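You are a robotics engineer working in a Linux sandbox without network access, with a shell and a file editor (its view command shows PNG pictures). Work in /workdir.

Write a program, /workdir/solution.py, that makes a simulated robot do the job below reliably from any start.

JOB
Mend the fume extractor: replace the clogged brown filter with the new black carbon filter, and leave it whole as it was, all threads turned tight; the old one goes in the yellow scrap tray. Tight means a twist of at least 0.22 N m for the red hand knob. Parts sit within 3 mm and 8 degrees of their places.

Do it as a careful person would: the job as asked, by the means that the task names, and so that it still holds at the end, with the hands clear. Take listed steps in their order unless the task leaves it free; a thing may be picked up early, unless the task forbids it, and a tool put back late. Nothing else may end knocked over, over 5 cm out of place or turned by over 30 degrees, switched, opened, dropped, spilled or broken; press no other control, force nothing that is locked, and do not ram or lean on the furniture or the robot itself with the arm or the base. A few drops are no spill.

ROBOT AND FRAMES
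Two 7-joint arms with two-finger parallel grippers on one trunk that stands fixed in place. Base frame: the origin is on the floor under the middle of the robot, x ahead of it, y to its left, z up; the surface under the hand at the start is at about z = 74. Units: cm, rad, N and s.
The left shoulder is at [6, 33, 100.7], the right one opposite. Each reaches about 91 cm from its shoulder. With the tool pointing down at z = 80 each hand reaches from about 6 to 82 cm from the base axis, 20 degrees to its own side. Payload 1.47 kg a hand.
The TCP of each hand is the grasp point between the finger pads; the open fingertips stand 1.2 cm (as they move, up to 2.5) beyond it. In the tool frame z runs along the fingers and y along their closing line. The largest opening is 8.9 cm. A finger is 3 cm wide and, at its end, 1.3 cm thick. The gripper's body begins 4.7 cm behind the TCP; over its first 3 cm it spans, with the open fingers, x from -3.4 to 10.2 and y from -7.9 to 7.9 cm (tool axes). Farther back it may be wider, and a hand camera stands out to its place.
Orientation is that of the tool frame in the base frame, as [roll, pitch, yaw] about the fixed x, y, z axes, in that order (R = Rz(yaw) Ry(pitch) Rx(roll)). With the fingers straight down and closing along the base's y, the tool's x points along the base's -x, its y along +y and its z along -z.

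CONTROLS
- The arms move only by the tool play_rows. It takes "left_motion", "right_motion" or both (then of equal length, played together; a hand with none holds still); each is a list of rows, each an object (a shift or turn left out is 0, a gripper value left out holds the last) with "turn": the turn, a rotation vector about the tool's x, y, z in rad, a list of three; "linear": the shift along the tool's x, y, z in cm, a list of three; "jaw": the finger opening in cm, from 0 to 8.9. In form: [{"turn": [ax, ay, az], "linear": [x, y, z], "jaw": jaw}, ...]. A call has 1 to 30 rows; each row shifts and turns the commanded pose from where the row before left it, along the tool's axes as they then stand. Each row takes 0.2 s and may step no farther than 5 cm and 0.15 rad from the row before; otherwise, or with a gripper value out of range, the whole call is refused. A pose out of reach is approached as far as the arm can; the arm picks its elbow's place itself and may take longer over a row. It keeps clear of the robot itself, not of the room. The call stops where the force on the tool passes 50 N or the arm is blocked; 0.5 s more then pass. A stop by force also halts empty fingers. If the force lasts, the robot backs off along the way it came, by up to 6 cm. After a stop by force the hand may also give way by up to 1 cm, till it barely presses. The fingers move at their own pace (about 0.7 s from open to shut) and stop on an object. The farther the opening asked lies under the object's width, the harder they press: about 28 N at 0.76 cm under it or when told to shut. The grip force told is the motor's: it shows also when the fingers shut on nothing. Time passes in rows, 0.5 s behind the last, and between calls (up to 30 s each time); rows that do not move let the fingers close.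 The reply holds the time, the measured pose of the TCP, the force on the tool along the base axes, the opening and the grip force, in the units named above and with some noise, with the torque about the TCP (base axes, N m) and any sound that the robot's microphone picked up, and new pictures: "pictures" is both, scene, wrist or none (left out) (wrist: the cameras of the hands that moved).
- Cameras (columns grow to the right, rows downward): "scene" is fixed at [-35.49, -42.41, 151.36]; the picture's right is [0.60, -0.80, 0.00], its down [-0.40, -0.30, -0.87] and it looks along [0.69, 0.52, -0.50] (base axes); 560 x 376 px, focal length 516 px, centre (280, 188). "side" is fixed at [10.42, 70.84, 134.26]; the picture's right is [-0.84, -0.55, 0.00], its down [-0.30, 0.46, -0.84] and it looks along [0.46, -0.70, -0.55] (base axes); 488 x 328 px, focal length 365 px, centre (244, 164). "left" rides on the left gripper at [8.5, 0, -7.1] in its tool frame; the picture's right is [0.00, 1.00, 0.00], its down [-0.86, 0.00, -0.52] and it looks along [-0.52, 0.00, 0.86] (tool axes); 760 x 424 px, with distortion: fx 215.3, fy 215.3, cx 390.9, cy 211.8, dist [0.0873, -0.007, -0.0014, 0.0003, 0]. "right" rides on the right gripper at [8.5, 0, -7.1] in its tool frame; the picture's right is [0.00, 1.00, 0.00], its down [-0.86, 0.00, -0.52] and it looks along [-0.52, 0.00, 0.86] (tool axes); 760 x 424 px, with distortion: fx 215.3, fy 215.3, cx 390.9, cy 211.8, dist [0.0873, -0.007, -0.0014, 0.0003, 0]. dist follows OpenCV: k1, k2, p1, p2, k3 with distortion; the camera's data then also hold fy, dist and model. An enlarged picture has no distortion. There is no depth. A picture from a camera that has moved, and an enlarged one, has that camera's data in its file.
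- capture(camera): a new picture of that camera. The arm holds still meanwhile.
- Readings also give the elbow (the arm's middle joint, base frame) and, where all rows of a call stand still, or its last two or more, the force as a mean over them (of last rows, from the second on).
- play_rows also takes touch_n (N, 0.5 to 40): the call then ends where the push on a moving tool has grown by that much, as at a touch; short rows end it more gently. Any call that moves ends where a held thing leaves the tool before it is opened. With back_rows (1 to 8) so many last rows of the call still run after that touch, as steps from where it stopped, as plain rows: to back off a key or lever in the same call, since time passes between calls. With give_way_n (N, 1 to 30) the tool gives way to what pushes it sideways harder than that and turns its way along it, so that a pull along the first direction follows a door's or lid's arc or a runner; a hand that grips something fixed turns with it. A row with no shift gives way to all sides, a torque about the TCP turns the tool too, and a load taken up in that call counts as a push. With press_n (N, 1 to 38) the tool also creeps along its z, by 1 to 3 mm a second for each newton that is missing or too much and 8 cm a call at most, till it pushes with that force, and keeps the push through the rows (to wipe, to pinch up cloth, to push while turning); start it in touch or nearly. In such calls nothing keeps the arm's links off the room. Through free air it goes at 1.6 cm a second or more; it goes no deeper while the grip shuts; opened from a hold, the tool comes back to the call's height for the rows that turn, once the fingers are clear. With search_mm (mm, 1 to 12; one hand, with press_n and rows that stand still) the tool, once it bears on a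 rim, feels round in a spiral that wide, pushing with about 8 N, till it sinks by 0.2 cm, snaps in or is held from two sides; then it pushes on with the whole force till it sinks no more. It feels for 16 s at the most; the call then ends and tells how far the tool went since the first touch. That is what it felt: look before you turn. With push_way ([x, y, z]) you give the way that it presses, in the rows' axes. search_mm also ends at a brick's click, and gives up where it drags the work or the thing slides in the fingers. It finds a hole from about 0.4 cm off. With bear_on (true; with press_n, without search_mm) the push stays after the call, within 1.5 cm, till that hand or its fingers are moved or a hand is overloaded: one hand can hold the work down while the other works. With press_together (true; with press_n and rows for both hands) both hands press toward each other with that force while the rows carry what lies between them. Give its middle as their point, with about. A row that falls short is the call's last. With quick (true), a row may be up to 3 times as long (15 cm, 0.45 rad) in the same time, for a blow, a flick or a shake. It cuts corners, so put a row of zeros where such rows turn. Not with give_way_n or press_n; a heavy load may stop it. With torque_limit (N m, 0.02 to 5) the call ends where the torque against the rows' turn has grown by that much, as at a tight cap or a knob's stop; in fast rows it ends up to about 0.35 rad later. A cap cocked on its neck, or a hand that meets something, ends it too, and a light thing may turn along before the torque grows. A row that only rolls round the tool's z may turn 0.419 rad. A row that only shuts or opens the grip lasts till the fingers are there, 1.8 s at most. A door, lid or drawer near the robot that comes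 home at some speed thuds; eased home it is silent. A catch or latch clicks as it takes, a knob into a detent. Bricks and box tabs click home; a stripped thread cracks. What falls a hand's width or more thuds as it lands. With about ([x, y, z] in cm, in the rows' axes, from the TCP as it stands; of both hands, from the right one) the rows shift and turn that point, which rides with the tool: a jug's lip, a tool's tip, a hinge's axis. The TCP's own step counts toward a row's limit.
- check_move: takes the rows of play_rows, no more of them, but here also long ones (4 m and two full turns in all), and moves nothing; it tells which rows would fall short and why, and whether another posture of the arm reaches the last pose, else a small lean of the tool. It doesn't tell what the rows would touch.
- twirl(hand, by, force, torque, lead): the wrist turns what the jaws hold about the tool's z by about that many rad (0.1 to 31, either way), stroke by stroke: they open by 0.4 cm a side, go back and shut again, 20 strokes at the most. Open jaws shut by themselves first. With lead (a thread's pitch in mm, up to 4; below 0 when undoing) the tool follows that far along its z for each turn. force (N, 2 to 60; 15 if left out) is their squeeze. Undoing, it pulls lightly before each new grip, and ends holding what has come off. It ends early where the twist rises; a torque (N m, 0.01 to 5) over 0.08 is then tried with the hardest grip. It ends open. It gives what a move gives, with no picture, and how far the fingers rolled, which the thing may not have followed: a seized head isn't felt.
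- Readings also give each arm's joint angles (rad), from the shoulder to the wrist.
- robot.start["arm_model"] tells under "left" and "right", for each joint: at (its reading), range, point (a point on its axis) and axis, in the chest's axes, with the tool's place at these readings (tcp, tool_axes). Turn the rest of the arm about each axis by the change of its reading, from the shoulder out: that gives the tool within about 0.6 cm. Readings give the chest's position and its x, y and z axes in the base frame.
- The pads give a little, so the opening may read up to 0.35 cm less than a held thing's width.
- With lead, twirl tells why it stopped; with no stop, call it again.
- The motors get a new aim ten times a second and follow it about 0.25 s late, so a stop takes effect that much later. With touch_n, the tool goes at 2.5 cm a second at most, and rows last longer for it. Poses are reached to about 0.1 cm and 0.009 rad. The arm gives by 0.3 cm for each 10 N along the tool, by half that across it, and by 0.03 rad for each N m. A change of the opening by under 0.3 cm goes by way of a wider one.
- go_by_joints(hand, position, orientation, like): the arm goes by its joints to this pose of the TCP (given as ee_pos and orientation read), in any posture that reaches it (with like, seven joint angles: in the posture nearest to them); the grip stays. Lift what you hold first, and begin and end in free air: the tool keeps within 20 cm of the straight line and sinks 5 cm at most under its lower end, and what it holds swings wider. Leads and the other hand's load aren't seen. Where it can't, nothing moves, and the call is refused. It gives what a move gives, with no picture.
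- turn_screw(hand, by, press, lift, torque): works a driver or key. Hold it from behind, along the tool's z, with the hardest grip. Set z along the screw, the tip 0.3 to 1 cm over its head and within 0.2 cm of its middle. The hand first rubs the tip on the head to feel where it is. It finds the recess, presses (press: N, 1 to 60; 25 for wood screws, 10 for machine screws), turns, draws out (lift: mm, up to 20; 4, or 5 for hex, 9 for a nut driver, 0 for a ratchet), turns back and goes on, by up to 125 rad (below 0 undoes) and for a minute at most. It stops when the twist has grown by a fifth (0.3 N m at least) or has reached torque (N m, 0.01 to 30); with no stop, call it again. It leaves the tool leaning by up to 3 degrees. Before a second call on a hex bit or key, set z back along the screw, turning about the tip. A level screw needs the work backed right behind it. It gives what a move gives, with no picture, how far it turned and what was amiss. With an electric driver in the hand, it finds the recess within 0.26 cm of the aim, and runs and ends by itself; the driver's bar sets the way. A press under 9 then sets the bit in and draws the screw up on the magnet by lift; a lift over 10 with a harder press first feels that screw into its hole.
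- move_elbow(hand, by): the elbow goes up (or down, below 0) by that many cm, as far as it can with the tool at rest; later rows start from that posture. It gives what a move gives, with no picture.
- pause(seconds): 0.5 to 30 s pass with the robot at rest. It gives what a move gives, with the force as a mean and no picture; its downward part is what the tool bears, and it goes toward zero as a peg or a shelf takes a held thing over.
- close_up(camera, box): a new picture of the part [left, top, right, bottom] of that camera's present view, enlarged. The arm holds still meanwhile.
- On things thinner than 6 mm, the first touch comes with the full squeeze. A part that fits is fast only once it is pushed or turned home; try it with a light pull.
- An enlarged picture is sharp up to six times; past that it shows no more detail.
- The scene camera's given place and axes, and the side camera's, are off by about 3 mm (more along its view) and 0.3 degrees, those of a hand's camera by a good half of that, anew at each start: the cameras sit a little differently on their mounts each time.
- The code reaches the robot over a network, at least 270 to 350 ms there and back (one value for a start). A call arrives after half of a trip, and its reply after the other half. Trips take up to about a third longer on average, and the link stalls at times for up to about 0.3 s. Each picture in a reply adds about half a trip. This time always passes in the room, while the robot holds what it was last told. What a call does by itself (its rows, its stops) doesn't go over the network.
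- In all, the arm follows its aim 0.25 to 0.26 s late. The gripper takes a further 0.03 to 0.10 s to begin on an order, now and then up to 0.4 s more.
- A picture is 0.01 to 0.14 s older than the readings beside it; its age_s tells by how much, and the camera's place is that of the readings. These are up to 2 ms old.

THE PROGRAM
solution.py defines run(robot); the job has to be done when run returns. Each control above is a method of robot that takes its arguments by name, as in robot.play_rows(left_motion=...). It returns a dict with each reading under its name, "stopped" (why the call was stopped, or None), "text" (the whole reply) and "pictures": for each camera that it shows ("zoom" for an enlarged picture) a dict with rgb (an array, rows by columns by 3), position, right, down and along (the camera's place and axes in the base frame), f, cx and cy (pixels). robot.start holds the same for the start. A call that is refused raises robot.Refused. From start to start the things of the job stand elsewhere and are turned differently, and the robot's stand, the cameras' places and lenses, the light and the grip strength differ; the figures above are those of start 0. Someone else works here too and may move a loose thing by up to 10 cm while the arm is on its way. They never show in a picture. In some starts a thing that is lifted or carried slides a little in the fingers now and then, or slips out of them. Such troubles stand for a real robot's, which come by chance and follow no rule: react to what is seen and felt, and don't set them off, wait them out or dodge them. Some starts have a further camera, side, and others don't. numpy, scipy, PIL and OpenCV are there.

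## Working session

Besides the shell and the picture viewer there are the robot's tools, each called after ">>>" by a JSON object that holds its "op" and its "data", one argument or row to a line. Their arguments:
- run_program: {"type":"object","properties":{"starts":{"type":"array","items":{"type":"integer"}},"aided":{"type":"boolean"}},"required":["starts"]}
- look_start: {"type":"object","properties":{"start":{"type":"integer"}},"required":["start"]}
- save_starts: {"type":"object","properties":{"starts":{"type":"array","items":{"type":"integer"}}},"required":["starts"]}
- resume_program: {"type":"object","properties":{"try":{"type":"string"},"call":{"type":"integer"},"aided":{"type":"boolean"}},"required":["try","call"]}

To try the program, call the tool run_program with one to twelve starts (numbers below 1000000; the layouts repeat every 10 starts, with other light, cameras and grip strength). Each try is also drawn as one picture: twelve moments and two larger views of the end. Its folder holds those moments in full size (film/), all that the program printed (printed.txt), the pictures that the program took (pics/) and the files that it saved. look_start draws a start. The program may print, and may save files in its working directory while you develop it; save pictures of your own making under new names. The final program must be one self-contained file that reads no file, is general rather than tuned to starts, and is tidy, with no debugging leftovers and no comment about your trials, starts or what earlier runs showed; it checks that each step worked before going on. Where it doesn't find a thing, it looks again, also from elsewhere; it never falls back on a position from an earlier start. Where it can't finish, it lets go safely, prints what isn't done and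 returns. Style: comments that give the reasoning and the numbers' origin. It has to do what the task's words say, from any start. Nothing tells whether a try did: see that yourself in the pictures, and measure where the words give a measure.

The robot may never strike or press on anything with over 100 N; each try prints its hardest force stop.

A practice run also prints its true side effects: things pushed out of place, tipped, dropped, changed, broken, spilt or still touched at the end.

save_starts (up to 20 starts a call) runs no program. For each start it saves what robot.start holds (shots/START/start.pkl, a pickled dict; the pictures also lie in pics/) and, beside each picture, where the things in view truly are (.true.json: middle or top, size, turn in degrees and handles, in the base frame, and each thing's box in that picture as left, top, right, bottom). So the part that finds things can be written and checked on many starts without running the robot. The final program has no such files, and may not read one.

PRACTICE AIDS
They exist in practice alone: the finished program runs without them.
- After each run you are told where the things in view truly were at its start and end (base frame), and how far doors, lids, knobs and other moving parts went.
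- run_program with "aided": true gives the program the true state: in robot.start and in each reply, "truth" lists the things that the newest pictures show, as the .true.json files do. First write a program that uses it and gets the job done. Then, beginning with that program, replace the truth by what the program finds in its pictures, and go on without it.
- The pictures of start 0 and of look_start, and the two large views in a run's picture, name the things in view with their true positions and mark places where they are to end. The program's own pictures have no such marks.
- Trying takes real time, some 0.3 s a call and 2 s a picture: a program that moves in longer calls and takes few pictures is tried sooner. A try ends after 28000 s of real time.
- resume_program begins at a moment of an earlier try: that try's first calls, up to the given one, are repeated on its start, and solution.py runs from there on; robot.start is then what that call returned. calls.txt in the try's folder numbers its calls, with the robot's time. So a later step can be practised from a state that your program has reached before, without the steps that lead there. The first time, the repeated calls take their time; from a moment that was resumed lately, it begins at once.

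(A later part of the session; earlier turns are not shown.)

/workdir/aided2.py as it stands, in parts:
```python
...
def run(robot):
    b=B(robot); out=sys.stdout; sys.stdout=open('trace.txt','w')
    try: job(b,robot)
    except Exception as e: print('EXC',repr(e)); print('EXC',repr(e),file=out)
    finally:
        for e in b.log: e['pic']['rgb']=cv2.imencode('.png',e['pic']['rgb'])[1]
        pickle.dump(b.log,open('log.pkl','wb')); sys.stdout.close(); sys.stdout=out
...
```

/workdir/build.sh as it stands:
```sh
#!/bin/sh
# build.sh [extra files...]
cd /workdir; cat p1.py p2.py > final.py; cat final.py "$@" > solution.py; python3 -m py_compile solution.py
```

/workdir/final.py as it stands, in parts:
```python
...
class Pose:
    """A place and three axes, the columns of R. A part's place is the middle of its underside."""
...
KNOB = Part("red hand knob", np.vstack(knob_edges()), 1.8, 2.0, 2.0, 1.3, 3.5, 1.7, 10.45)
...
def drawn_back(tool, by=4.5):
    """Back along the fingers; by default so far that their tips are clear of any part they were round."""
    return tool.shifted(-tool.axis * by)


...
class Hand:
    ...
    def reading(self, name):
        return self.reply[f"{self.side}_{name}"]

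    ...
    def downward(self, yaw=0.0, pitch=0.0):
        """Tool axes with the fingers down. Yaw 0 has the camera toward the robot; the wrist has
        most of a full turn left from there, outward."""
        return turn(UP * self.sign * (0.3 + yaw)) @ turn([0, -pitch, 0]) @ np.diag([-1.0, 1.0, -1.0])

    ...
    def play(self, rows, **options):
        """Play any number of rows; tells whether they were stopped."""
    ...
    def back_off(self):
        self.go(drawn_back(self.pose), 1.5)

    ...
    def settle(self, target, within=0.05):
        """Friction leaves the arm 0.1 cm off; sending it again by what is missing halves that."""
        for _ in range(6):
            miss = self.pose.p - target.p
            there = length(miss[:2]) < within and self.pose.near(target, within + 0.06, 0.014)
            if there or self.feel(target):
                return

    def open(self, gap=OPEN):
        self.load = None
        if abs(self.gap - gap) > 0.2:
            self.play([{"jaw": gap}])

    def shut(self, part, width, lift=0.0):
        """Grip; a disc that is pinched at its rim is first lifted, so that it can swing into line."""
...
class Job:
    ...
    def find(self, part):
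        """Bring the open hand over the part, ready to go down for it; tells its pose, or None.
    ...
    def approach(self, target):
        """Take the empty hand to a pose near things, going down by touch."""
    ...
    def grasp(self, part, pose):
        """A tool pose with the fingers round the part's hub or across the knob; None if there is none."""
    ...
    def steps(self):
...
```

>>> {"op": "run_program", "data": {
  "starts": [124,125,126,127,128,129,130,131,132,133,134,135]
}}

```text
start 124: the program ran to its end; ended at 650 s after 208 calls; force stops 0; side effects: none; picture: runs/030_start124/film.png
truly, at the start (base frame, cm): black carbon filter middle [55.6, -19.8, 75.3], turned 151.0 degrees; wire guard middle [65.5, -4.0, 83.0], turned -90.0 degrees; red hand knob middle [65.5, -4.0, 85.5], turned -90.0 degrees; clogged brown filter middle [65.5, -4.0, 81.9], turned -90.0 degrees; fume scrap top [51.5, 12.5, 74.4], turned -90.0 degrees; yellow scrap tray middle [51.5, 12.5, 75.5], turned -90.0 degrees; brown probe block middle [44.7, -35.5, 75.2], turned -84.0 degrees; brown probe block middle [44.7, -40.3, 75.2], turned -90.0 degrees
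truly, at the end (base frame, cm): black carbon filter middle [65.6, -4.0, 81.9], turned 148.0 degrees; wire guard middle [65.6, -4.0, 83.0], turned -90.0 degrees; red hand knob middle [65.5, -4.0, 85.4], turned -133.0 degrees; clogged brown filter middle [51.6, 12.6, 75.7], turned -87.0 degrees; fume scrap top [51.5, 12.5, 74.4], turned -90.0 degrees; yellow scrap tray middle [51.5, 12.5, 75.5], turned -90.0 degrees; leaflet middle [86.6, -7.8, 87.3], turned -101.0 degrees; brown probe block middle [44.7, -35.5, 75.2], turned -84.0 degrees
Done: the black filter is in, the knob is tight and the brown filter lies in the tray.

start 125: the program ran to its end; ended at 694 s after 233 calls; force stops 0; side effects: none; picture: runs/030_start125/film.png
truly, at the start (base frame, cm): black carbon filter middle [52.7, 1.2, 75.3], turned 111.0 degrees; wire guard middle [65.5, 11.0, 83.0], turned -90.0 degrees; red hand knob middle [65.5, 11.0, 85.5], turned -90.0 degrees; clogged brown filter middle [65.5, 11.0, 81.9], turned -90.0 degrees; fume scrap top [51.5, 27.5, 74.4], turned -90.0 degrees; yellow scrap tray middle [51.5, 27.5, 75.5], turned -90.0 degrees; brown probe block middle [44.7, -20.5, 75.2], turned -84.0 degrees; brown probe block middle [44.7, -25.3, 75.2], turned -90.0 degrees
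truly, at the end (base frame, cm): black carbon filter middle [65.6, 11.0, 81.9], turned 112.0 degrees; wire guard middle [65.5, 11.1, 83.0], turned -89.0 degrees; red hand knob middle [65.5, 11.0, 85.4], turned 59.0 degrees; clogged brown filter middle [51.6, 27.8, 75.7], turned -93.0 degrees; fume scrap top [51.5, 27.5, 74.4], turned -90.0 degrees; yellow scrap tray middle [51.5, 27.5, 75.5], turned -90.0 degrees; leaflet middle [85.2, 5.3, 87.3], turned -96.0 degrees; brown probe block middle [44.7, -44.5, 75.2], turned -92.0 degrees; brown probe block middle [44.7, -39.7, 75.2], turned -89.0 degrees; brown probe block middle [44.7, -34.9, 75.2], turned -96.0 degrees; brown probe block middle [44.7, -30.1, 75.2], turned -83.0 degrees; brown probe block middle [44.7, -20.5, 75.2], turned -84.0 degrees; sample strip middle [53.5, -51.5, 75.5], turned -90.0 degrees; brown probe block middle [44.7, -25.3, 75.2], turned -90.0 degrees
Trying again: the wire guard slipped out of the fingers.
Done: the black filter is in, the knob is tight and the brown filter lies in the tray.

start 126: the program ran to its end; ended at 710 s after 249 calls; force stops 0; side effects: none; picture: runs/030_start126/film.png
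truly, at the start (base frame, cm): black carbon filter middle [42.8, -2.3, 75.3], turned 72.0 degrees; wire guard middle [55.5, 6.0, 83.0], turned -90.0 degrees; red hand knob middle [55.5, 6.0, 85.5], turned -90.0 degrees; clogged brown filter middle [55.5, 6.0, 81.9], turned -90.0 degrees; fume scrap top [41.5, 22.5, 74.4], turned -90.0 degrees; brown probe block middle [34.7, -25.5, 75.2], turned -84.0 degrees; yellow scrap tray middle [41.5, 22.5, 75.5], turned -90.0 degrees; brown probe block middle [34.7, -30.3, 75.2], turned -90.0 degrees; white end stop middle [53.0, -28.0, 75.6], turned -90.0 degrees; clear press plate middle [43.5, -35.0, 75.6], turned -90.0 degrees; brown probe block middle [34.7, -35.1, 75.2], turned -83.0 degrees; white end stop middle [61.2, -29.0, 75.6], turned 90.0 degrees
truly, at the end (base frame, cm): black carbon filter middle [55.6, 6.1, 81.9], turned 74.0 degrees; wire guard middle [55.6, 6.0, 83.0], turned -90.0 degrees; red hand knob middle [55.5, 6.0, 85.4], turned 57.0 degrees; clogged brown filter middle [41.5, 22.6, 75.7], turned -110.0 degrees; fume scrap top [41.5, 22.5, 74.4], turned -90.0 degrees; yellow scrap tray middle [41.5, 22.5, 75.5], turned -90.0 degrees; brown probe block middle [34.7, -44.7, 75.2], turned -89.0 degrees; brown probe block middle [34.7, -49.5, 75.2], turned -92.0 degrees; brown probe block middle [34.7, -39.9, 75.2], turned -96.0 degrees; brown probe block middle [34.7, -35.1, 75.2], turned -83.0 degrees; brown probe block middle [34.7, -30.3, 75.2], turned -90.0 degrees; clear press plate middle [43.5, -35.0, 75.6], turned -90.0 degrees; sample strip middle [43.5, -56.5, 75.5], turned -90.0 degrees; leaflet middle [78.2, 5.1, 87.3], turned -89.0 degrees; brown probe block middle [34.7, -25.5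, 75.2], turned -84.0 degrees
Trying again: the brown filter slipped out of the fingers.
Done: the black filter is in, the knob is tight and the brown filter lies in the tray.

start 127: the program ran to its end; ended at 661 s after 210 calls; force stops 0; side effects: none; picture: runs/030_start127/film.png
truly, at the start (base frame, cm): black carbon filter middle [45.7, -9.6, 75.3], turned 133.0 degrees; wire guard middle [60.5, -4.0, 83.0], turned -90.0 degrees; red hand knob middle [60.5, -4.0, 85.5], turned -90.0 degrees; clogged brown filter middle [60.5, -4.0, 81.9], turned -90.0 degrees; fume scrap top [46.5, 12.5, 74.4], turned -90.0 degrees; yellow scrap tray middle [46.5, 12.5, 75.5], turned -90.0 degrees; brown probe block middle [39.7, -35.5, 75.2], turned -84.0 degrees; brown probe block middle [39.7, -40.3, 75.2], turned -90.0 degrees
truly, at the end (base frame, cm): black carbon filter middle [60.6, -4.0, 81.9], turned 129.0 degrees; wire guard middle [60.4, -3.9, 83.0], turned -89.0 degrees; red hand knob middle [60.5, -4.0, 85.4], turned -140.0 degrees; clogged brown filter middle [46.5, 12.6, 75.7], turned -87.0 degrees; fume scrap top [46.5, 12.5, 74.4], turned -90.0 degrees; yellow scrap tray middle [46.5, 12.5, 75.5], turned -90.0 degrees; brown probe block middle [39.7, -35.5, 75.2], turned -84.0 degrees; leaflet middle [87.3, -5.1, 87.3], turned -78.0 degrees
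Done: the black filter is in, the knob is tight and the brown filter lies in the tray.

start 128: the program ran to its end; ended at 673 s after 211 calls; force stops 0; side effects: none; picture: runs/030_start128/film.png
truly, at the start (base frame, cm): black carbon filter middle [43.0, -20.6, 75.3], turned 82.0 degrees; wire guard middle [60.5, -9.0, 83.0], turned -90.0 degrees; red hand knob middle [60.5, -9.0, 85.5], turned -90.0 degrees; clogged brown filter middle [60.5, -9.0, 81.9], turned -90.0 degrees; fume scrap top [46.5, 7.5, 74.4], turned -90.0 degrees; yellow scrap tray middle [46.5, 7.5, 75.5], turned -90.0 degrees; brown probe block middle [39.7, -40.5, 75.2], turned -84.0 degrees; brown probe block middle [39.7, -45.3, 75.2], turned -90.0 degrees; brown probe block middle [39.7, -50.1, 75.2], turned -83.0 degrees; clear press plate middle [48.5, -50.0, 75.6], turned -90.0 degrees; white end stop middle [58.0, -43.0, 75.6], turned -90.0 degrees
truly, at the end (base frame, cm): black carbon filter middle [60.4, -9.0, 81.9], turned 80.0 degrees; wire guard middle [60.6, -9.0, 83.0], turned -90.0 degrees; red hand knob middle [60.5, -9.0, 85.4], turned -119.0 degrees; clogged brown filter middle [46.3, 7.6, 75.7], turned -88.0 degrees; fume scrap top [46.5, 7.5, 74.4], turned -90.0 degrees; yellow scrap tray middle [46.5, 7.5, 75.5], turned -90.0 degrees; leaflet middle [79.8, -17.8, 87.3], turned -89.0 degrees; brown probe block middle [39.7, -40.5, 75.2], turned -84.0 degrees
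Done: the black filter is in, the knob is tight and the brown filter lies in the tray.

start 129: the program ran to its end; ended at 646 s after 214 calls; force stops 0; side effects: none; picture: runs/030_start129/film.png
truly, at the start (base frame, cm): black carbon filter middle [51.6, -22.7, 75.3], turned 94.0 degrees; wire guard middle [60.5, -4.0, 83.0], turned -90.0 degrees; red hand knob middle [60.5, -4.0, 85.5], turned -90.0 degrees; clogged brown filter middle [60.5, -4.0, 81.9], turned -90.0 degrees; fume scrap top [46.5, 12.5, 74.4], turned -90.0 degrees; yellow scrap tray middle [46.5, 12.5, 75.5], turned -90.0 degrees; brown probe block middle [39.7, -35.5, 75.2], turned -84.0 degrees; brown probe block middle [39.7, -40.3, 75.2], turned -90.0 degrees; brown probe block middle [39.7, -45.1, 75.2], turned -83.0 degrees; clear press plate middle [48.5, -45.0, 75.6], turned -90.0 degrees; white end stop middle [58.0, -38.0, 75.6], turned -90.0 degrees; brown probe block middle [39.7, -49.9, 75.2], turned -96.0 degrees
truly, at the end (base frame, cm): black carbon filter middle [60.5, -4.0, 81.9], turned 90.0 degrees; wire guard middle [60.6, -4.0, 83.0], turned -90.0 degrees; red hand knob middle [60.5, -4.0, 85.4], turned -134.0 degrees; clogged brown filter middle [46.4, 12.5, 75.7], turned -88.0 degrees; fume scrap top [46.5, 12.5, 74.4], turned -90.0 degrees; yellow scrap tray middle [46.5, 12.5, 75.5], turned -90.0 degrees; leaflet middle [83.6, -10.2, 87.3], turned -108.0 degrees; brown probe block middle [39.7, -35.5, 75.2], turned -84.0 degrees
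Done: the black filter is in, the knob is tight and the brown filter lies in the tray.

start 130: the program ran to its end; ended at 645 s after 202 calls; force stops 0; side effects: none; picture: runs/030_start130/film.png
truly, at the start (base frame, cm): black carbon filter middle [47.7, -1.9, 75.3], turned 130.0 degrees; wire guard middle [60.5, 11.0, 83.0], turned -90.0 degrees; red hand knob middle [60.5, 11.0, 85.5], turned -90.0 degrees; clogged brown filter middle [60.5, 11.0, 81.9], turned -90.0 degrees; fume scrap top [46.5, 27.5, 74.4], turned -90.0 degrees; brown probe block middle [39.7, -20.5, 75.2], turned -84.0 degrees; yellow scrap tray middle [46.5, 27.5, 75.5], turned -90.0 degrees; brown probe block middle [39.7, -25.3, 75.2], turned -90.0 degrees; brown probe block middle [39.7, -30.1, 75.2], turned -83.0 degrees; white end stop middle [58.0, -23.0, 75.6], turned -90.0 degrees; clear press plate middle [48.5, -30.0, 75.6], turned -90.0 degrees; brown probe block middle [39.7, -34.9, 75.2], turned -96.0 degrees
truly, at the end (base frame, cm): black carbon filter middle [60.6, 11.0, 81.9], turned 131.0 degrees; wire guard middle [60.5, 11.0, 83.0], turned -90.0 degrees; red hand knob middle [60.5, 11.0, 85.4], turned 57.0 degrees; clogged brown filter middle [46.6, 27.8, 75.7], turned -92.0 degrees; fume scrap top [46.5, 27.5, 74.4], turned -90.0 degrees; yellow scrap tray middle [46.5, 27.5, 75.5], turned -90.0 degrees; brown probe block middle [39.7, -44.5, 75.2], turned -92.0 degrees; brown probe block middle [39.7, -39.7, 75.2], turned -89.0 degrees; brown probe block middle [39.7, -34.9, 75.2], turned -96.0 degrees; leaflet middle [82.0, 10.9, 87.3], turned -102.0 degrees; brown probe block middle [39.7, -30.1, 75.2], turned -83.0 degrees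; sample strip middle [48.5, -51.5, 75.5], turned -90.0 degrees; brown probe block middle [39.7, -25.3, 75.2], turned -90.0 degrees; brown probe block middle [39.7, -20.5, 75.2], turned -84.0 degrees; clear press plate middle [48.5, -30.0, 75.6], turned -90.0 degrees
Done: the black filter is in, the knob is tight and the brown filter lies in the tray.

start 131: the program ran to its end; ended at 660 s after 219 calls; force stops 0; side effects: none; picture: runs/030_start131/film.png
truly, at the start (base frame, cm): black carbon filter middle [42.2, -21.1, 75.3], turned 21.0 degrees; wire guard middle [55.5, -4.0, 83.0], turned -90.0 degrees; red hand knob middle [55.5, -4.0, 85.5], turned -90.0 degrees; clogged brown filter middle [55.5, -4.0, 81.9], turned -90.0 degrees; fume scrap top [41.5, 12.5, 74.4], turned -90.0 degrees; yellow scrap tray middle [41.5, 12.5, 75.5], turned -90.0 degrees; brown probe block middle [34.7, -35.5, 75.2], turned -84.0 degrees; brown probe block middle [34.7, -40.3, 75.2], turned -90.0 degrees
truly, at the end (base frame, cm): black carbon filter middle [55.5, -4.0, 81.9], turned 18.0 degrees; wire guard middle [55.5, -4.0, 83.0], turned -90.0 degrees; red hand knob middle [55.5, -4.0, 85.4], turned -128.0 degrees; clogged brown filter middle [41.5, 12.7, 75.7], turned -88.0 degrees; fume scrap top [41.5, 12.5, 74.4], turned -90.0 degrees; yellow scrap tray middle [41.5, 12.5, 75.5], turned -90.0 degrees; leaflet middle [79.0, -10.9, 87.3], turned -96.0 degrees; brown probe block middle [34.7, -35.5, 75.2], turned -84.0 degrees
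Done: the black filter is in, the knob is tight and the brown filter lies in the tray.

start 132: the program ran to its end; ended at 642 s after 207 calls; force stops 0; side effects: none; picture: runs/030_start132/film.png
truly, at the start (base frame, cm): black carbon filter middle [43.8, -11.2, 75.3], turned 147.0 degrees; wire guard middle [60.5, 6.0, 83.0], turned -90.0 degrees; red hand knob middle [60.5, 6.0, 85.5], turned -90.0 degrees; clogged brown filter middle [60.5, 6.0, 81.9], turned -90.0 degrees; fume scrap top [46.5, 22.5, 74.4], turned -90.0 degrees; brown probe block middle [39.7, -25.5, 75.2], turned -84.0 degrees; yellow scrap tray middle [46.5, 22.5, 75.5], turned -90.0 degrees; brown probe block middle [39.7, -30.3, 75.2], turned -90.0 degrees; brown probe block middle [39.7, -35.1, 75.2], turned -83.0 degrees; clear press plate middle [48.5, -35.0, 75.6], turned -90.0 degrees; white end stop middle [58.0, -28.0, 75.6], turned -90.0 degrees
truly, at the end (base frame, cm): black carbon filter middle [60.6, 6.0, 81.9], turned 149.0 degrees; wire guard middle [60.5, 5.9, 83.0], turned -90.0 degrees; red hand knob middle [60.5, 6.0, 85.4], turned 54.0 degrees; clogged brown filter middle [46.7, 22.4, 75.7], turned -93.0 degrees; fume scrap top [46.5, 22.5, 74.4], turned -90.0 degrees; yellow scrap tray middle [46.5, 22.5, 75.5], turned -90.0 degrees; brown probe block middle [39.7, -44.7, 75.2], turned -89.0 degrees; brown probe block middle [39.7, -49.5, 75.2], turned -92.0 degrees; brown probe block middle [39.7, -39.9, 75.2], turned -96.0 degrees; brown probe block middle [39.7, -35.1, 75.2], turned -83.0 degrees; brown probe block middle [39.7, -30.3, 75.2], turned -90.0 degrees; clear press plate middle [48.5, -35.0, 75.6], turned -90.0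 degrees; sample strip middle [48.5, -56.5, 75.5], turned -90.0 degrees; brown probe block middle [39.7, -25.5, 75.2], turned -84.0 degrees; leaflet middle [85.6, 4.2, 87.3], turned -81.0 degrees
Done: the black filter is in, the knob is tight and the brown filter lies in the tray.

start 133: the program ran to its end; ended at 671 s after 221 calls; force stops 0; side effects: none; picture: runs/030_start133/film.png
truly, at the start (base frame, cm): black carbon filter middle [46.8, -7.8, 75.3], turned -49.0 degrees; wire guard middle [55.5, 6.0, 83.0], turned -90.0 degrees; red hand knob middle [55.5, 6.0, 85.5], turned -90.0 degrees; clogged brown filter middle [55.5, 6.0, 81.9], turned -90.0 degrees; fume scrap top [41.5, 22.5, 74.4], turned -90.0 degrees; brown probe block middle [34.7, -25.5, 75.2], turned -84.0 degrees; brown probe block middle [34.7, -30.3, 75.2], turned -90.0 degrees; yellow scrap tray middle [41.5, 22.5, 75.5], turned -90.0 degrees; white end stop middle [53.0, -28.0, 75.6], turned -90.0 degrees; clear press plate middle [43.5, -35.0, 75.6], turned -90.0 degrees; brown probe block middle [34.7, -35.1, 75.2], turned -83.0 degrees; white end stop middle [61.2, -29.0, 75.6], turned 90.0 degrees
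truly, at the end (base frame, cm): black carbon filter middle [55.6, 6.0, 81.9], turned -49.0 degrees; wire guard middle [55.6, 5.9, 83.0], turned -90.0 degrees; red hand knob middle [55.5, 6.0, 85.4], turned 48.0 degrees; clogged brown filter middle [41.6, 22.6, 75.7], turned -92.0 degrees; fume scrap top [41.5, 22.5, 74.4], turned -90.0 degrees; yellow scrap tray middle [41.5, 22.5, 75.5], turned -90.0 degrees; brown probe block middle [34.7, -44.7, 75.2], turned -89.0 degrees; brown probe block middle [34.7, -49.5, 75.2], turned -92.0 degrees; brown probe block middle [34.7, -39.9, 75.2], turned -96.0 degrees; brown probe block middle [34.7, -35.1, 75.2], turned -83.0 degrees; leaflet middle [76.1, 8.0, 87.3], turned -84.0 degrees; brown probe block middle [34.7, -30.3, 75.2], turned -90.0 degrees; clear press plate middle [43.5, -35.0, 75.6], turned -90.0 degrees; sample strip middle [43.5, -56.5, 75.5], turned -90.0 degrees; brown probe block middle [34.7, -25.5, 75.2], turned -84.0 degrees
Done: the black filter is in, the knob is tight and the brown filter lies in the tray.

start 134: the program ran to its end; ended at 693 s after 231 calls; force stops 0; side effects: none; picture: runs/030_start134/film.png
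truly, at the start (base frame, cm): black carbon filter middle [55.6, -19.8, 75.3], turned 151.0 degrees; wire guard middle [65.5, -4.0, 83.0], turned -90.0 degrees; red hand knob middle [65.5, -4.0, 85.5], turned -90.0 degrees; clogged brown filter middle [65.5, -4.0, 81.9], turned -90.0 degrees; fume scrap top [51.5, 12.5, 74.4], turned -90.0 degrees; yellow scrap tray middle [51.5, 12.5, 75.5], turned -90.0 degrees; brown probe block middle [44.7, -35.5, 75.2], turned -84.0 degrees; brown probe block middle [44.7, -40.3, 75.2], turned -90.0 degrees; brown probe block middle [44.7, -45.1, 75.2], turned -83.0 degrees; clear press plate middle [53.5, -45.0, 75.6], turned -90.0 degrees; white end stop middle [63.0, -38.0, 75.6], turned -90.0 degrees; brown probe block middle [44.7, -49.9, 75.2], turned -96.0 degrees
truly, at the end (base frame, cm): black carbon filter middle [65.6, -4.0, 81.9], turned 147.0 degrees; wire guard middle [65.5, -4.0, 83.0], turned -90.0 degrees; red hand knob middle [65.5, -4.0, 85.4], turned -131.0 degrees; clogged brown filter middle [51.6, 12.7, 75.7], turned -87.0 degrees; fume scrap top [51.5, 12.5, 74.4], turned -90.0 degrees; yellow scrap tray middle [51.5, 12.5, 75.5], turned -90.0 degrees; leaflet middle [86.6, -7.8, 87.3], turned -101.0 degrees; brown probe block middle [44.7, -35.5, 75.2], turned -84.0 degrees
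Trying again: the wire guard slipped out of the fingers.
Done: the black filter is in, the knob is tight and the brown filter lies in the tray.

start 135: the program ran to its end; ended at 660 s after 220 calls; force stops 0; side effects: none; picture: runs/030_start135/film.png
truly, at the start (base frame, cm): black carbon filter middle [52.7, 1.2, 75.3], turned 111.0 degrees; wire guard middle [65.5, 11.0, 83.0], turned -90.0 degrees; red hand knob middle [65.5, 11.0, 85.5], turned -90.0 degrees; clogged brown filter middle [65.5, 11.0, 81.9], turned -90.0 degrees; fume scrap top [51.5, 27.5, 74.4], turned -90.0 degrees; yellow scrap tray middle [51.5, 27.5, 75.5], turned -90.0 degrees; brown probe block middle [44.7, -20.5, 75.2], turned -84.0 degrees; brown probe block middle [44.7, -25.3, 75.2], turned -90.0 degrees; brown probe block middle [44.7, -30.1, 75.2], turned -83.0 degrees; clear press plate middle [53.5, -30.0, 75.6], turned -90.0 degrees; brown probe block middle [44.7, -34.9, 75.2], turned -96.0 degrees; white end stop middle [63.0, -23.0, 75.6], turned -90.0 degrees
truly, at the end (base frame, cm): black carbon filter middle [65.6, 11.0, 81.9], turned 113.0 degrees; wire guard middle [65.5, 10.9, 83.0], turned -90.0 degrees; red hand knob middle [65.5, 11.0, 85.4], turned 58.0 degrees; clogged brown filter middle [51.6, 27.6, 75.7], turned -93.0 degrees; fume scrap top [51.5, 27.5, 74.4], turned -90.0 degrees; yellow scrap tray middle [51.5, 27.5, 75.5], turned -90.0 degrees; leaflet middle [85.2, 5.3, 87.3], turned -96.0 degrees; brown probe block middle [44.7, -44.5, 75.2], turned -92.0 degrees; brown probe block middle [44.7, -39.7, 75.2], turned -89.0 degrees; brown probe block middle [44.7, -34.9, 75.2], turned -96.0 degrees; brown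 probe block middle [44.7, -30.1, 75.2], turned -83.0 degrees; brown probe block middle [44.7, -20.5, 75.2], turned -84.0 degrees; sample strip middle [53.5, -51.5, 75.5], turned -90.0 degrees; brown probe block middle [44.7, -25.3, 75.2], turned -90.0 degrees
Done: the black filter is in, the knob is tight and the brown filter lies in the tray.
```

View /workdir/runs/030_start126/film.png

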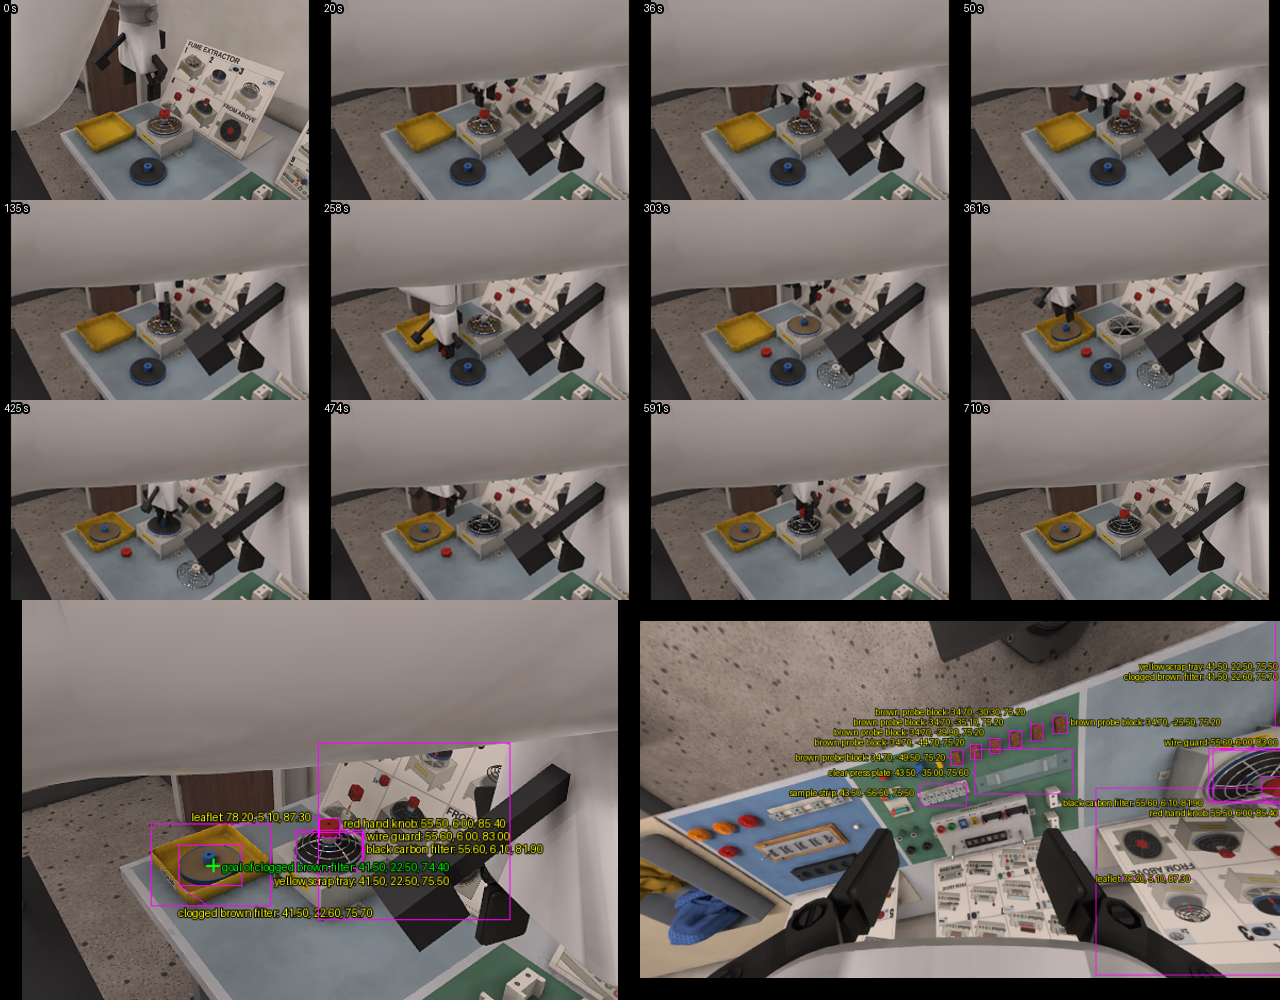

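```bash
cd /workdir && cmp solution.py runs/030_start130/solution.py && tail -8 runs/030_start130/calls.txt && cat > solution.py <<'EOF'
def run(robot):
    print([l for l in robot.start['text'].split('\n') if not l.startswith(('right', 'left', 'chest'))], robot.start['stopped'])
    r = robot.play_rows(left_motion=[{'jaw': 0.0}])
    for k in range(9):
        r = robot.play_rows(left_motion=[{'turn': [0, 0, 0.01]}, {}, {}, {}])
        print(r['left_orientation'][2], r['left_torque'], r['left_finger_gap'], [t['yaw'] for t in r.get('truth', []) if 'knob' in t['name']])
        if abs(r['left_torque'][2]) > 0.26: break
    r = robot.capture(camera='left'); print([(t['centre'], t['yaw']) for t in r.get('truth', []) if 'knob' in t['name']])
EOF
```

```text
195 599.6 s twirl
196 600.0 s close_up
197 601.7 s play_rows
198 638.7 s twirl
199 640.6 s play_rows
200 641.0 s close_up
201 642.7 s play_rows
202 644.7 s play_rows
```

>>> {"op": "resume_program", "data": {
  "try": "030_start130",
  "call": 198,
  "aided": true
}}

```text
start 130: the program ran to its end; ended at 486 s after 11 calls; force stops 1, the hardest at 51 N; side effects: none; picture: runs/031_start130/film.png
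truly, at the start (base frame, cm): black carbon filter middle [47.7, -1.9, 75.3], turned 130.0 degrees; wire guard middle [60.5, 11.0, 83.0], turned -90.0 degrees; red hand knob middle [60.5, 11.0, 85.5], turned -90.0 degrees; clogged brown filter middle [60.5, 11.0, 81.9], turned -90.0 degrees; fume scrap top [46.5, 27.5, 74.4], turned -90.0 degrees; brown probe block middle [39.7, -20.5, 75.2], turned -84.0 degrees; yellow scrap tray middle [46.5, 27.5, 75.5], turned -90.0 degrees; brown probe block middle [39.7, -25.3, 75.2], turned -90.0 degrees; brown probe block middle [39.7, -30.1, 75.2], turned -83.0 degrees; white end stop middle [58.0, -23.0, 75.6], turned -90.0 degrees; clear press plate middle [48.5, -30.0, 75.6], turned -90.0 degrees; brown probe block middle [39.7, -34.9, 75.2], turned -96.0 degrees
truly, at the end (base frame, cm): black carbon filter middle [60.5, 11.0, 84.5], turned 129.0 degrees; wire guard middle [42.8, 14.6, 76.9], turned -94.0 degrees; red hand knob middle [58.4, -2.3, 75.0], turned 140.0 degrees; clogged brown filter middle [60.5, 11.0, 81.9], turned -92.0 degrees; fume scrap top [46.5, 27.5, 74.4], turned -90.0 degrees; leaflet middle [82.0, 10.9, 87.3], turned -102.0 degrees; yellow scrap tray middle [46.5, 27.5, 75.5], turned -90.0 degrees; white end stop middle [58.0, -23.0, 75.6], turned -90.0 degrees; white end stop middle [66.2, -24.0, 75.6], turned 90.0 degrees; brown probe block middle [39.7, -44.5, 75.2], turned -92.0 degrees; brown probe block middle [39.7, -39.7, 75.2], turned -89.0 degrees; brown probe block middle [39.7, -34.9, 75.2], turned -96.0 degrees; brown probe block middle [39.7, -20.5, 75.2], turned -84.0 degrees; brown probe block middle [39.7, -30.1, 75.2], turned -83.0 degrees; sample strip middle [48.5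, -51.5, 75.5], turned -90.0 degrees; brown probe block middle [39.7, -25.3, 75.2], turned -90.0 degrees
['clock: 469.3', 'stops so far: 1, the hardest at 51 N', 'fingers rolled: 0.0', 'strokes: 0', 'stopped: the jaws are shut, and hold nothing'] the jaws are shut, and hold nothing
-2.848 [-0.03, 0.0, -0.02] 0.0 [140.0]
-2.857 [0.01, -0.01, 0.02] 0.0 [140.0]
-2.866 [0.01, -0.01, -0.02] 0.0 [140.0]
-2.881 [0.0, 0.04, -0.01] 0.0 [140.0]
-2.889 [-0.03, 0.01, -0.02] 0.0 [140.0]
-2.897 [-0.02, -0.02, -0.01] 0.0 [140.0]
-2.908 [-0.01, 0.05, 0.03] 0.0 [140.0]
-2.916 [0.03, 0.03, 0.0] 0.0 [140.0]
-2.93 [-0.01, 0.0, -0.01] 0.0 [140.0]
[([58.4, -2.3, 75.0], 140.0)]
```

```bash
cd /workdir && cat > ex8.py <<'EOF'


def run(robot):
    job = Job(robot)
    twirl = Hand.twirl
    def twirl2(self, **k):
        r = twirl(self, **k)
        if 'torque' in r: print('twirl:', r)
        return r
    Hand.twirl = twirl2
    for _, step in job.steps():
        for k in range(1): step()
    hand = job.hand
    def yaw():
        return [t['yaw'] for t in robot.capture(camera=hand.side)['truth'] if 'knob' in t['name']]
    print('knob yaw at the end of the job', yaw())
    pose = job.find(KNOB); grasp = job.grasp(KNOB, pose)
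    job.approach(grasp); hand.settle(grasp); hand.shut(KNOB, KNOB.width)
    t0 = np.mean([hand.play([{}] * 3) or hand.reading('torque')[2] for _ in range(3)])
    print('gripped', yaw(), round(t0, 3))
    for k in range(25):
        hand.play([{'turn': [0, 0, 0.01]}, {}, {}, {}])
        t = hand.reading('torque')[2] - t0
        print(f'  twist {t:.2f} knob {yaw()}')
        if abs(t) > 0.27: break
    hand.open(); hand.back_off(); print('after', yaw())
EOF
./build.sh ex8.py
```

```text
(no output)
```

>>> {"op": "run_program", "data": {
  "starts": [130,131],
  "aided": true
}}

```text
start 130: the program ran to its end; ended at 754 s after 280 calls; force stops 0; side effects: none; picture: runs/032_start130/film.png
truly, at the start (base frame, cm): black carbon filter middle [47.7, -1.9, 75.3], turned 130.0 degrees; wire guard middle [60.5, 11.0, 83.0], turned -90.0 degrees; red hand knob middle [60.5, 11.0, 85.5], turned -90.0 degrees; clogged brown filter middle [60.5, 11.0, 81.9], turned -90.0 degrees; fume scrap top [46.5, 27.5, 74.4], turned -90.0 degrees; brown probe block middle [39.7, -20.5, 75.2], turned -84.0 degrees; yellow scrap tray middle [46.5, 27.5, 75.5], turned -90.0 degrees; brown probe block middle [39.7, -25.3, 75.2], turned -90.0 degrees; brown probe block middle [39.7, -30.1, 75.2], turned -83.0 degrees; white end stop middle [58.0, -23.0, 75.6], turned -90.0 degrees; clear press plate middle [48.5, -30.0, 75.6], turned -90.0 degrees; brown probe block middle [39.7, -34.9, 75.2], turned -96.0 degrees
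truly, at the end (base frame, cm): black carbon filter middle [60.6, 10.9, 81.9], turned 131.0 degrees; wire guard middle [60.5, 11.1, 83.0], turned -90.0 degrees; red hand knob middle [60.5, 11.0, 85.4], turned -152.0 degrees; clogged brown filter middle [46.6, 27.7, 75.7], turned -92.0 degrees; fume scrap top [46.5, 27.5, 74.4], turned -90.0 degrees; leaflet middle [82.0, 10.9, 87.3], turned -102.0 degrees; yellow scrap tray middle [46.5, 27.5, 75.5], turned -90.0 degrees; white end stop middle [58.0, -23.0, 75.6], turned -90.0 degrees; brown probe block middle [39.7, -44.5, 75.2], turned -92.0 degrees; brown probe block middle [39.7, -39.7, 75.2], turned -89.0 degrees; white end stop middle [66.2, -24.0, 75.6], turned 90.0 degrees; brown probe block middle [39.7, -34.9, 75.2], turned -96.0 degrees; brown probe block middle [39.7, -30.1, 75.2], turned -83.0 degrees; sample strip middle [48.5, -51.5, 75.5], turned -90.0 degrees; brown probe block middle [39.7, -20.5, 75.2], turned -84.0 degrees; brown probe block middle [39.7, -25.3, 75.2], turned -90.0 degrees
twirl: the twist at the wrist rose to the torque asked for
knob yaw at the end of the job [-141.0]
gripped [-141.0] 0.09
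  twist 0.18 knob [-142.0]
  twist -0.14 knob [-142.0]
  twist 0.18 knob [-143.0]
  twist -0.08 knob [-143.0]
  twist 0.01 knob [-144.0]
  twist -0.11 knob [-144.0]
  twist 0.15 knob [-145.0]
  twist 0.20 knob [-145.0]
  twist 0.03 knob [-146.0]
  twist 0.02 knob [-146.0]
  twist 0.13 knob [-146.0]
  twist -0.03 knob [-147.0]
  twist -0.06 knob [-147.0]
  twist 0.14 knob [-148.0]
  twist 0.02 knob [-148.0]
  twist 0.03 knob [-149.0]
  twist 0.13 knob [-149.0]
  twist 0.05 knob [-150.0]
  twist 0.23 knob [-150.0]
  twist 0.23 knob [-150.0]
  twist -0.03 knob [-151.0]
  twist 0.04 knob [-151.0]
  twist -0.04 knob [-152.0]
  twist 0.15 knob [-152.0]
  twist -0.08 knob [-152.0]
after [-152.0]

start 131: the program ran to its end; ended at 717 s after 261 calls; force stops 0; side effects: none; picture: runs/032_start131/film.png
truly, at the start (base frame, cm): black carbon filter middle [42.2, -21.1, 75.3], turned 21.0 degrees; wire guard middle [55.5, -4.0, 83.0], turned -90.0 degrees; red hand knob middle [55.5, -4.0, 85.5], turned -90.0 degrees; clogged brown filter middle [55.5, -4.0, 81.9], turned -90.0 degrees; fume scrap top [41.5, 12.5, 74.4], turned -90.0 degrees; yellow scrap tray middle [41.5, 12.5, 75.5], turned -90.0 degrees; brown probe block middle [34.7, -35.5, 75.2], turned -84.0 degrees; brown probe block middle [34.7, -40.3, 75.2], turned -90.0 degrees
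truly, at the end (base frame, cm): black carbon filter middle [55.6, -4.0, 81.9], turned 17.0 degrees; wire guard middle [55.5, -4.1, 83.0], turned -90.0 degrees; red hand knob middle [55.5, -4.0, 85.4], turned -155.0 degrees; clogged brown filter middle [41.6, 12.6, 75.7], turned -87.0 degrees; fume scrap top [41.5, 12.5, 74.4], turned -90.0 degrees; leaflet middle [79.0, -10.9, 87.3], turned -96.0 degrees; yellow scrap tray middle [41.5, 12.5, 75.5], turned -90.0 degrees; white end stop middle [53.0, -38.0, 75.6], turned -90.0 degrees; white end stop middle [61.2, -39.0, 75.6], turned 90.0 degrees; brown probe block middle [34.7, -35.5, 75.2], turned -84.0 degrees; brown probe block middle [34.7, -40.3, 75.2], turned -90.0 degrees
twirl: the twist at the wrist rose to the torque asked for
knob yaw at the end of the job [-155.0]
gripped [-155.0] -0.05
  twist 0.24 knob [-155.0]
  twist 0.26 knob [-155.0]
  twist 0.11 knob [-155.0]
  twist 0.30 knob [-155.0]
after [-155.0]
```

```bash
cd /workdir && grep -l "twirl" *.py | tr '\n' ' '; cat > ex8.py <<'EOF'


def run(robot):
    job = Job(robot); out = open('trace.txt', 'w')
    def log(*a): print(*a, file=out, flush=True)
    def knob():
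        return [(t['yaw'], t['centre'][2]) for t in robot.capture(camera=job.hand.side)['truth'] if 'knob' in t['name']]
    twirl = Hand.twirl
    def twirl2(self, **k):
        r = twirl(self, **k)
        log('twirl', k, [l for l in self.reply['text'].split('\n') if not l.startswith(('right', 'left', 'chest'))], self.reading('torque'), knob())
        return r
    Hand.twirl = twirl2
    for _, step in job.steps(): step()
    hand = job.hand
    log('END', knob())
    pose = job.find(KNOB); grasp = job.grasp(KNOB, pose)
    grasp = Pose(grasp.p, hand.downward(2.0) if hand.sign < 0 else hand.downward(3.5))
    job.approach(drawn_back(grasp)); job.approach(grasp); hand.settle(grasp); hand.shut(KNOB, KNOB.width)
    log(hand.reply['text'])
    log(robot.pause(seconds=2)['text'])
    def read(n=4):
        ts = [hand.reading('torque')[2]]
        for _ in range(n - 1):
            hand.reply = robot.pause(seconds=0.5); ts.append(hand.reading('torque')[2])
        return ts
    def step(a):
        hand.play([{'turn': [0, 0, a]}])
        ts = read()
        log(f"  step {a:+.2f} hand {np.degrees(hand.reading('orientation')[2]):7.1f} knob {knob()} twist {np.mean(ts):+.2f} {ts} F {hand.reading('ft_force')}")
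        return np.mean(ts)
    for k in range(14): step(-0.14)
    n = 0
    for k in range(36):
        n += abs(step(0.09)) > 0.45
        if n > 2: break
    hand.open(); hand.back_off(); log('after', knob())
EOF
./build.sh ex8.py
```

```text
aided.py aided2.py ex8.py final.py final_A.py final_old.py final_prev.py p2.py p2_v2.py p2_v3.py p2_v4.py p2_v5.py p2_v6.py p2_v7.py p2_v8.py solution.py 
```

>>> {"op": "run_program", "data": {
  "starts": [130,131],
  "aided": true
}}

```text
start 130: the program ran to its end; ended at 970 s after 476 calls; force stops 0; side effects: none; picture: runs/033_start130/film.png
truly, at the start (base frame, cm): black carbon filter middle [47.7, -1.9, 75.3], turned 130.0 degrees; wire guard middle [60.5, 11.0, 83.0], turned -90.0 degrees; red hand knob middle [60.5, 11.0, 85.5], turned -90.0 degrees; clogged brown filter middle [60.5, 11.0, 81.9], turned -90.0 degrees; fume scrap top [46.5, 27.5, 74.4], turned -90.0 degrees; brown probe block middle [39.7, -20.5, 75.2], turned -84.0 degrees; yellow scrap tray middle [46.5, 27.5, 75.5], turned -90.0 degrees; brown probe block middle [39.7, -25.3, 75.2], turned -90.0 degrees; brown probe block middle [39.7, -30.1, 75.2], turned -83.0 degrees; white end stop middle [58.0, -23.0, 75.6], turned -90.0 degrees; clear press plate middle [48.5, -30.0, 75.6], turned -90.0 degrees; brown probe block middle [39.7, -34.9, 75.2], turned -96.0 degrees
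truly, at the end (base frame, cm): black carbon filter middle [60.6, 11.0, 81.9], turned 132.0 degrees; wire guard middle [60.5, 11.0, 83.0], turned -90.0 degrees; red hand knob middle [60.5, 11.0, 85.4], turned 18.0 degrees; clogged brown filter middle [46.5, 27.7, 75.7], turned -93.0 degrees; fume scrap top [46.5, 27.5, 74.4], turned -90.0 degrees; leaflet middle [82.0, 10.9, 87.3], turned -102.0 degrees; yellow scrap tray middle [46.5, 27.5, 75.5], turned -90.0 degrees; white end stop middle [58.0, -23.0, 75.6], turned -90.0 degrees; brown probe block middle [39.7, -44.5, 75.2], turned -92.0 degrees; brown probe block middle [39.7, -39.7, 75.2], turned -89.0 degrees; white end stop middle [66.2, -24.0, 75.6], turned 90.0 degrees; brown probe block middle [39.7, -34.9, 75.2], turned -96.0 degrees; brown probe block middle [39.7, -30.1, 75.2], turned -83.0 degrees; brown probe block middle [39.7, -20.5, 75.2], turned -84.0 degrees; sample strip middle [48.5, -51.5, 75.5], turned -90.0 degrees; brown probe block middle [39.7, -25.3, 75.2], turned -90.0 degrees

start 131: the program ran to its end; ended at 975 s after 497 calls; force stops 0; side effects: none; picture: runs/033_start131/film.png
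truly, at the start (base frame, cm): black carbon filter middle [42.2, -21.1, 75.3], turned 21.0 degrees; wire guard middle [55.5, -4.0, 83.0], turned -90.0 degrees; red hand knob middle [55.5, -4.0, 85.5], turned -90.0 degrees; clogged brown filter middle [55.5, -4.0, 81.9], turned -90.0 degrees; fume scrap top [41.5, 12.5, 74.4], turned -90.0 degrees; yellow scrap tray middle [41.5, 12.5, 75.5], turned -90.0 degrees; brown probe block middle [34.7, -35.5, 75.2], turned -84.0 degrees; brown probe block middle [34.7, -40.3, 75.2], turned -90.0 degrees
truly, at the end (base frame, cm): black carbon filter middle [55.5, -4.0, 81.9], turned 18.0 degrees; wire guard middle [55.5, -3.9, 83.0], turned -90.0 degrees; red hand knob middle [55.5, -4.0, 85.4], turned -162.0 degrees; clogged brown filter middle [41.4, 12.7, 75.7], turned -87.0 degrees; fume scrap top [41.5, 12.5, 74.4], turned -90.0 degrees; leaflet middle [79.0, -10.9, 87.3], turned -96.0 degrees; yellow scrap tray middle [41.5, 12.5, 75.5], turned -90.0 degrees; white end stop middle [53.0, -38.0, 75.6], turned -90.0 degrees; white end stop middle [61.2, -39.0, 75.6], turned 90.0 degrees; brown probe block middle [34.7, -35.5, 75.2], turned -84.0 degrees; brown probe block middle [34.7, -40.3, 75.2], turned -90.0 degrees
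```

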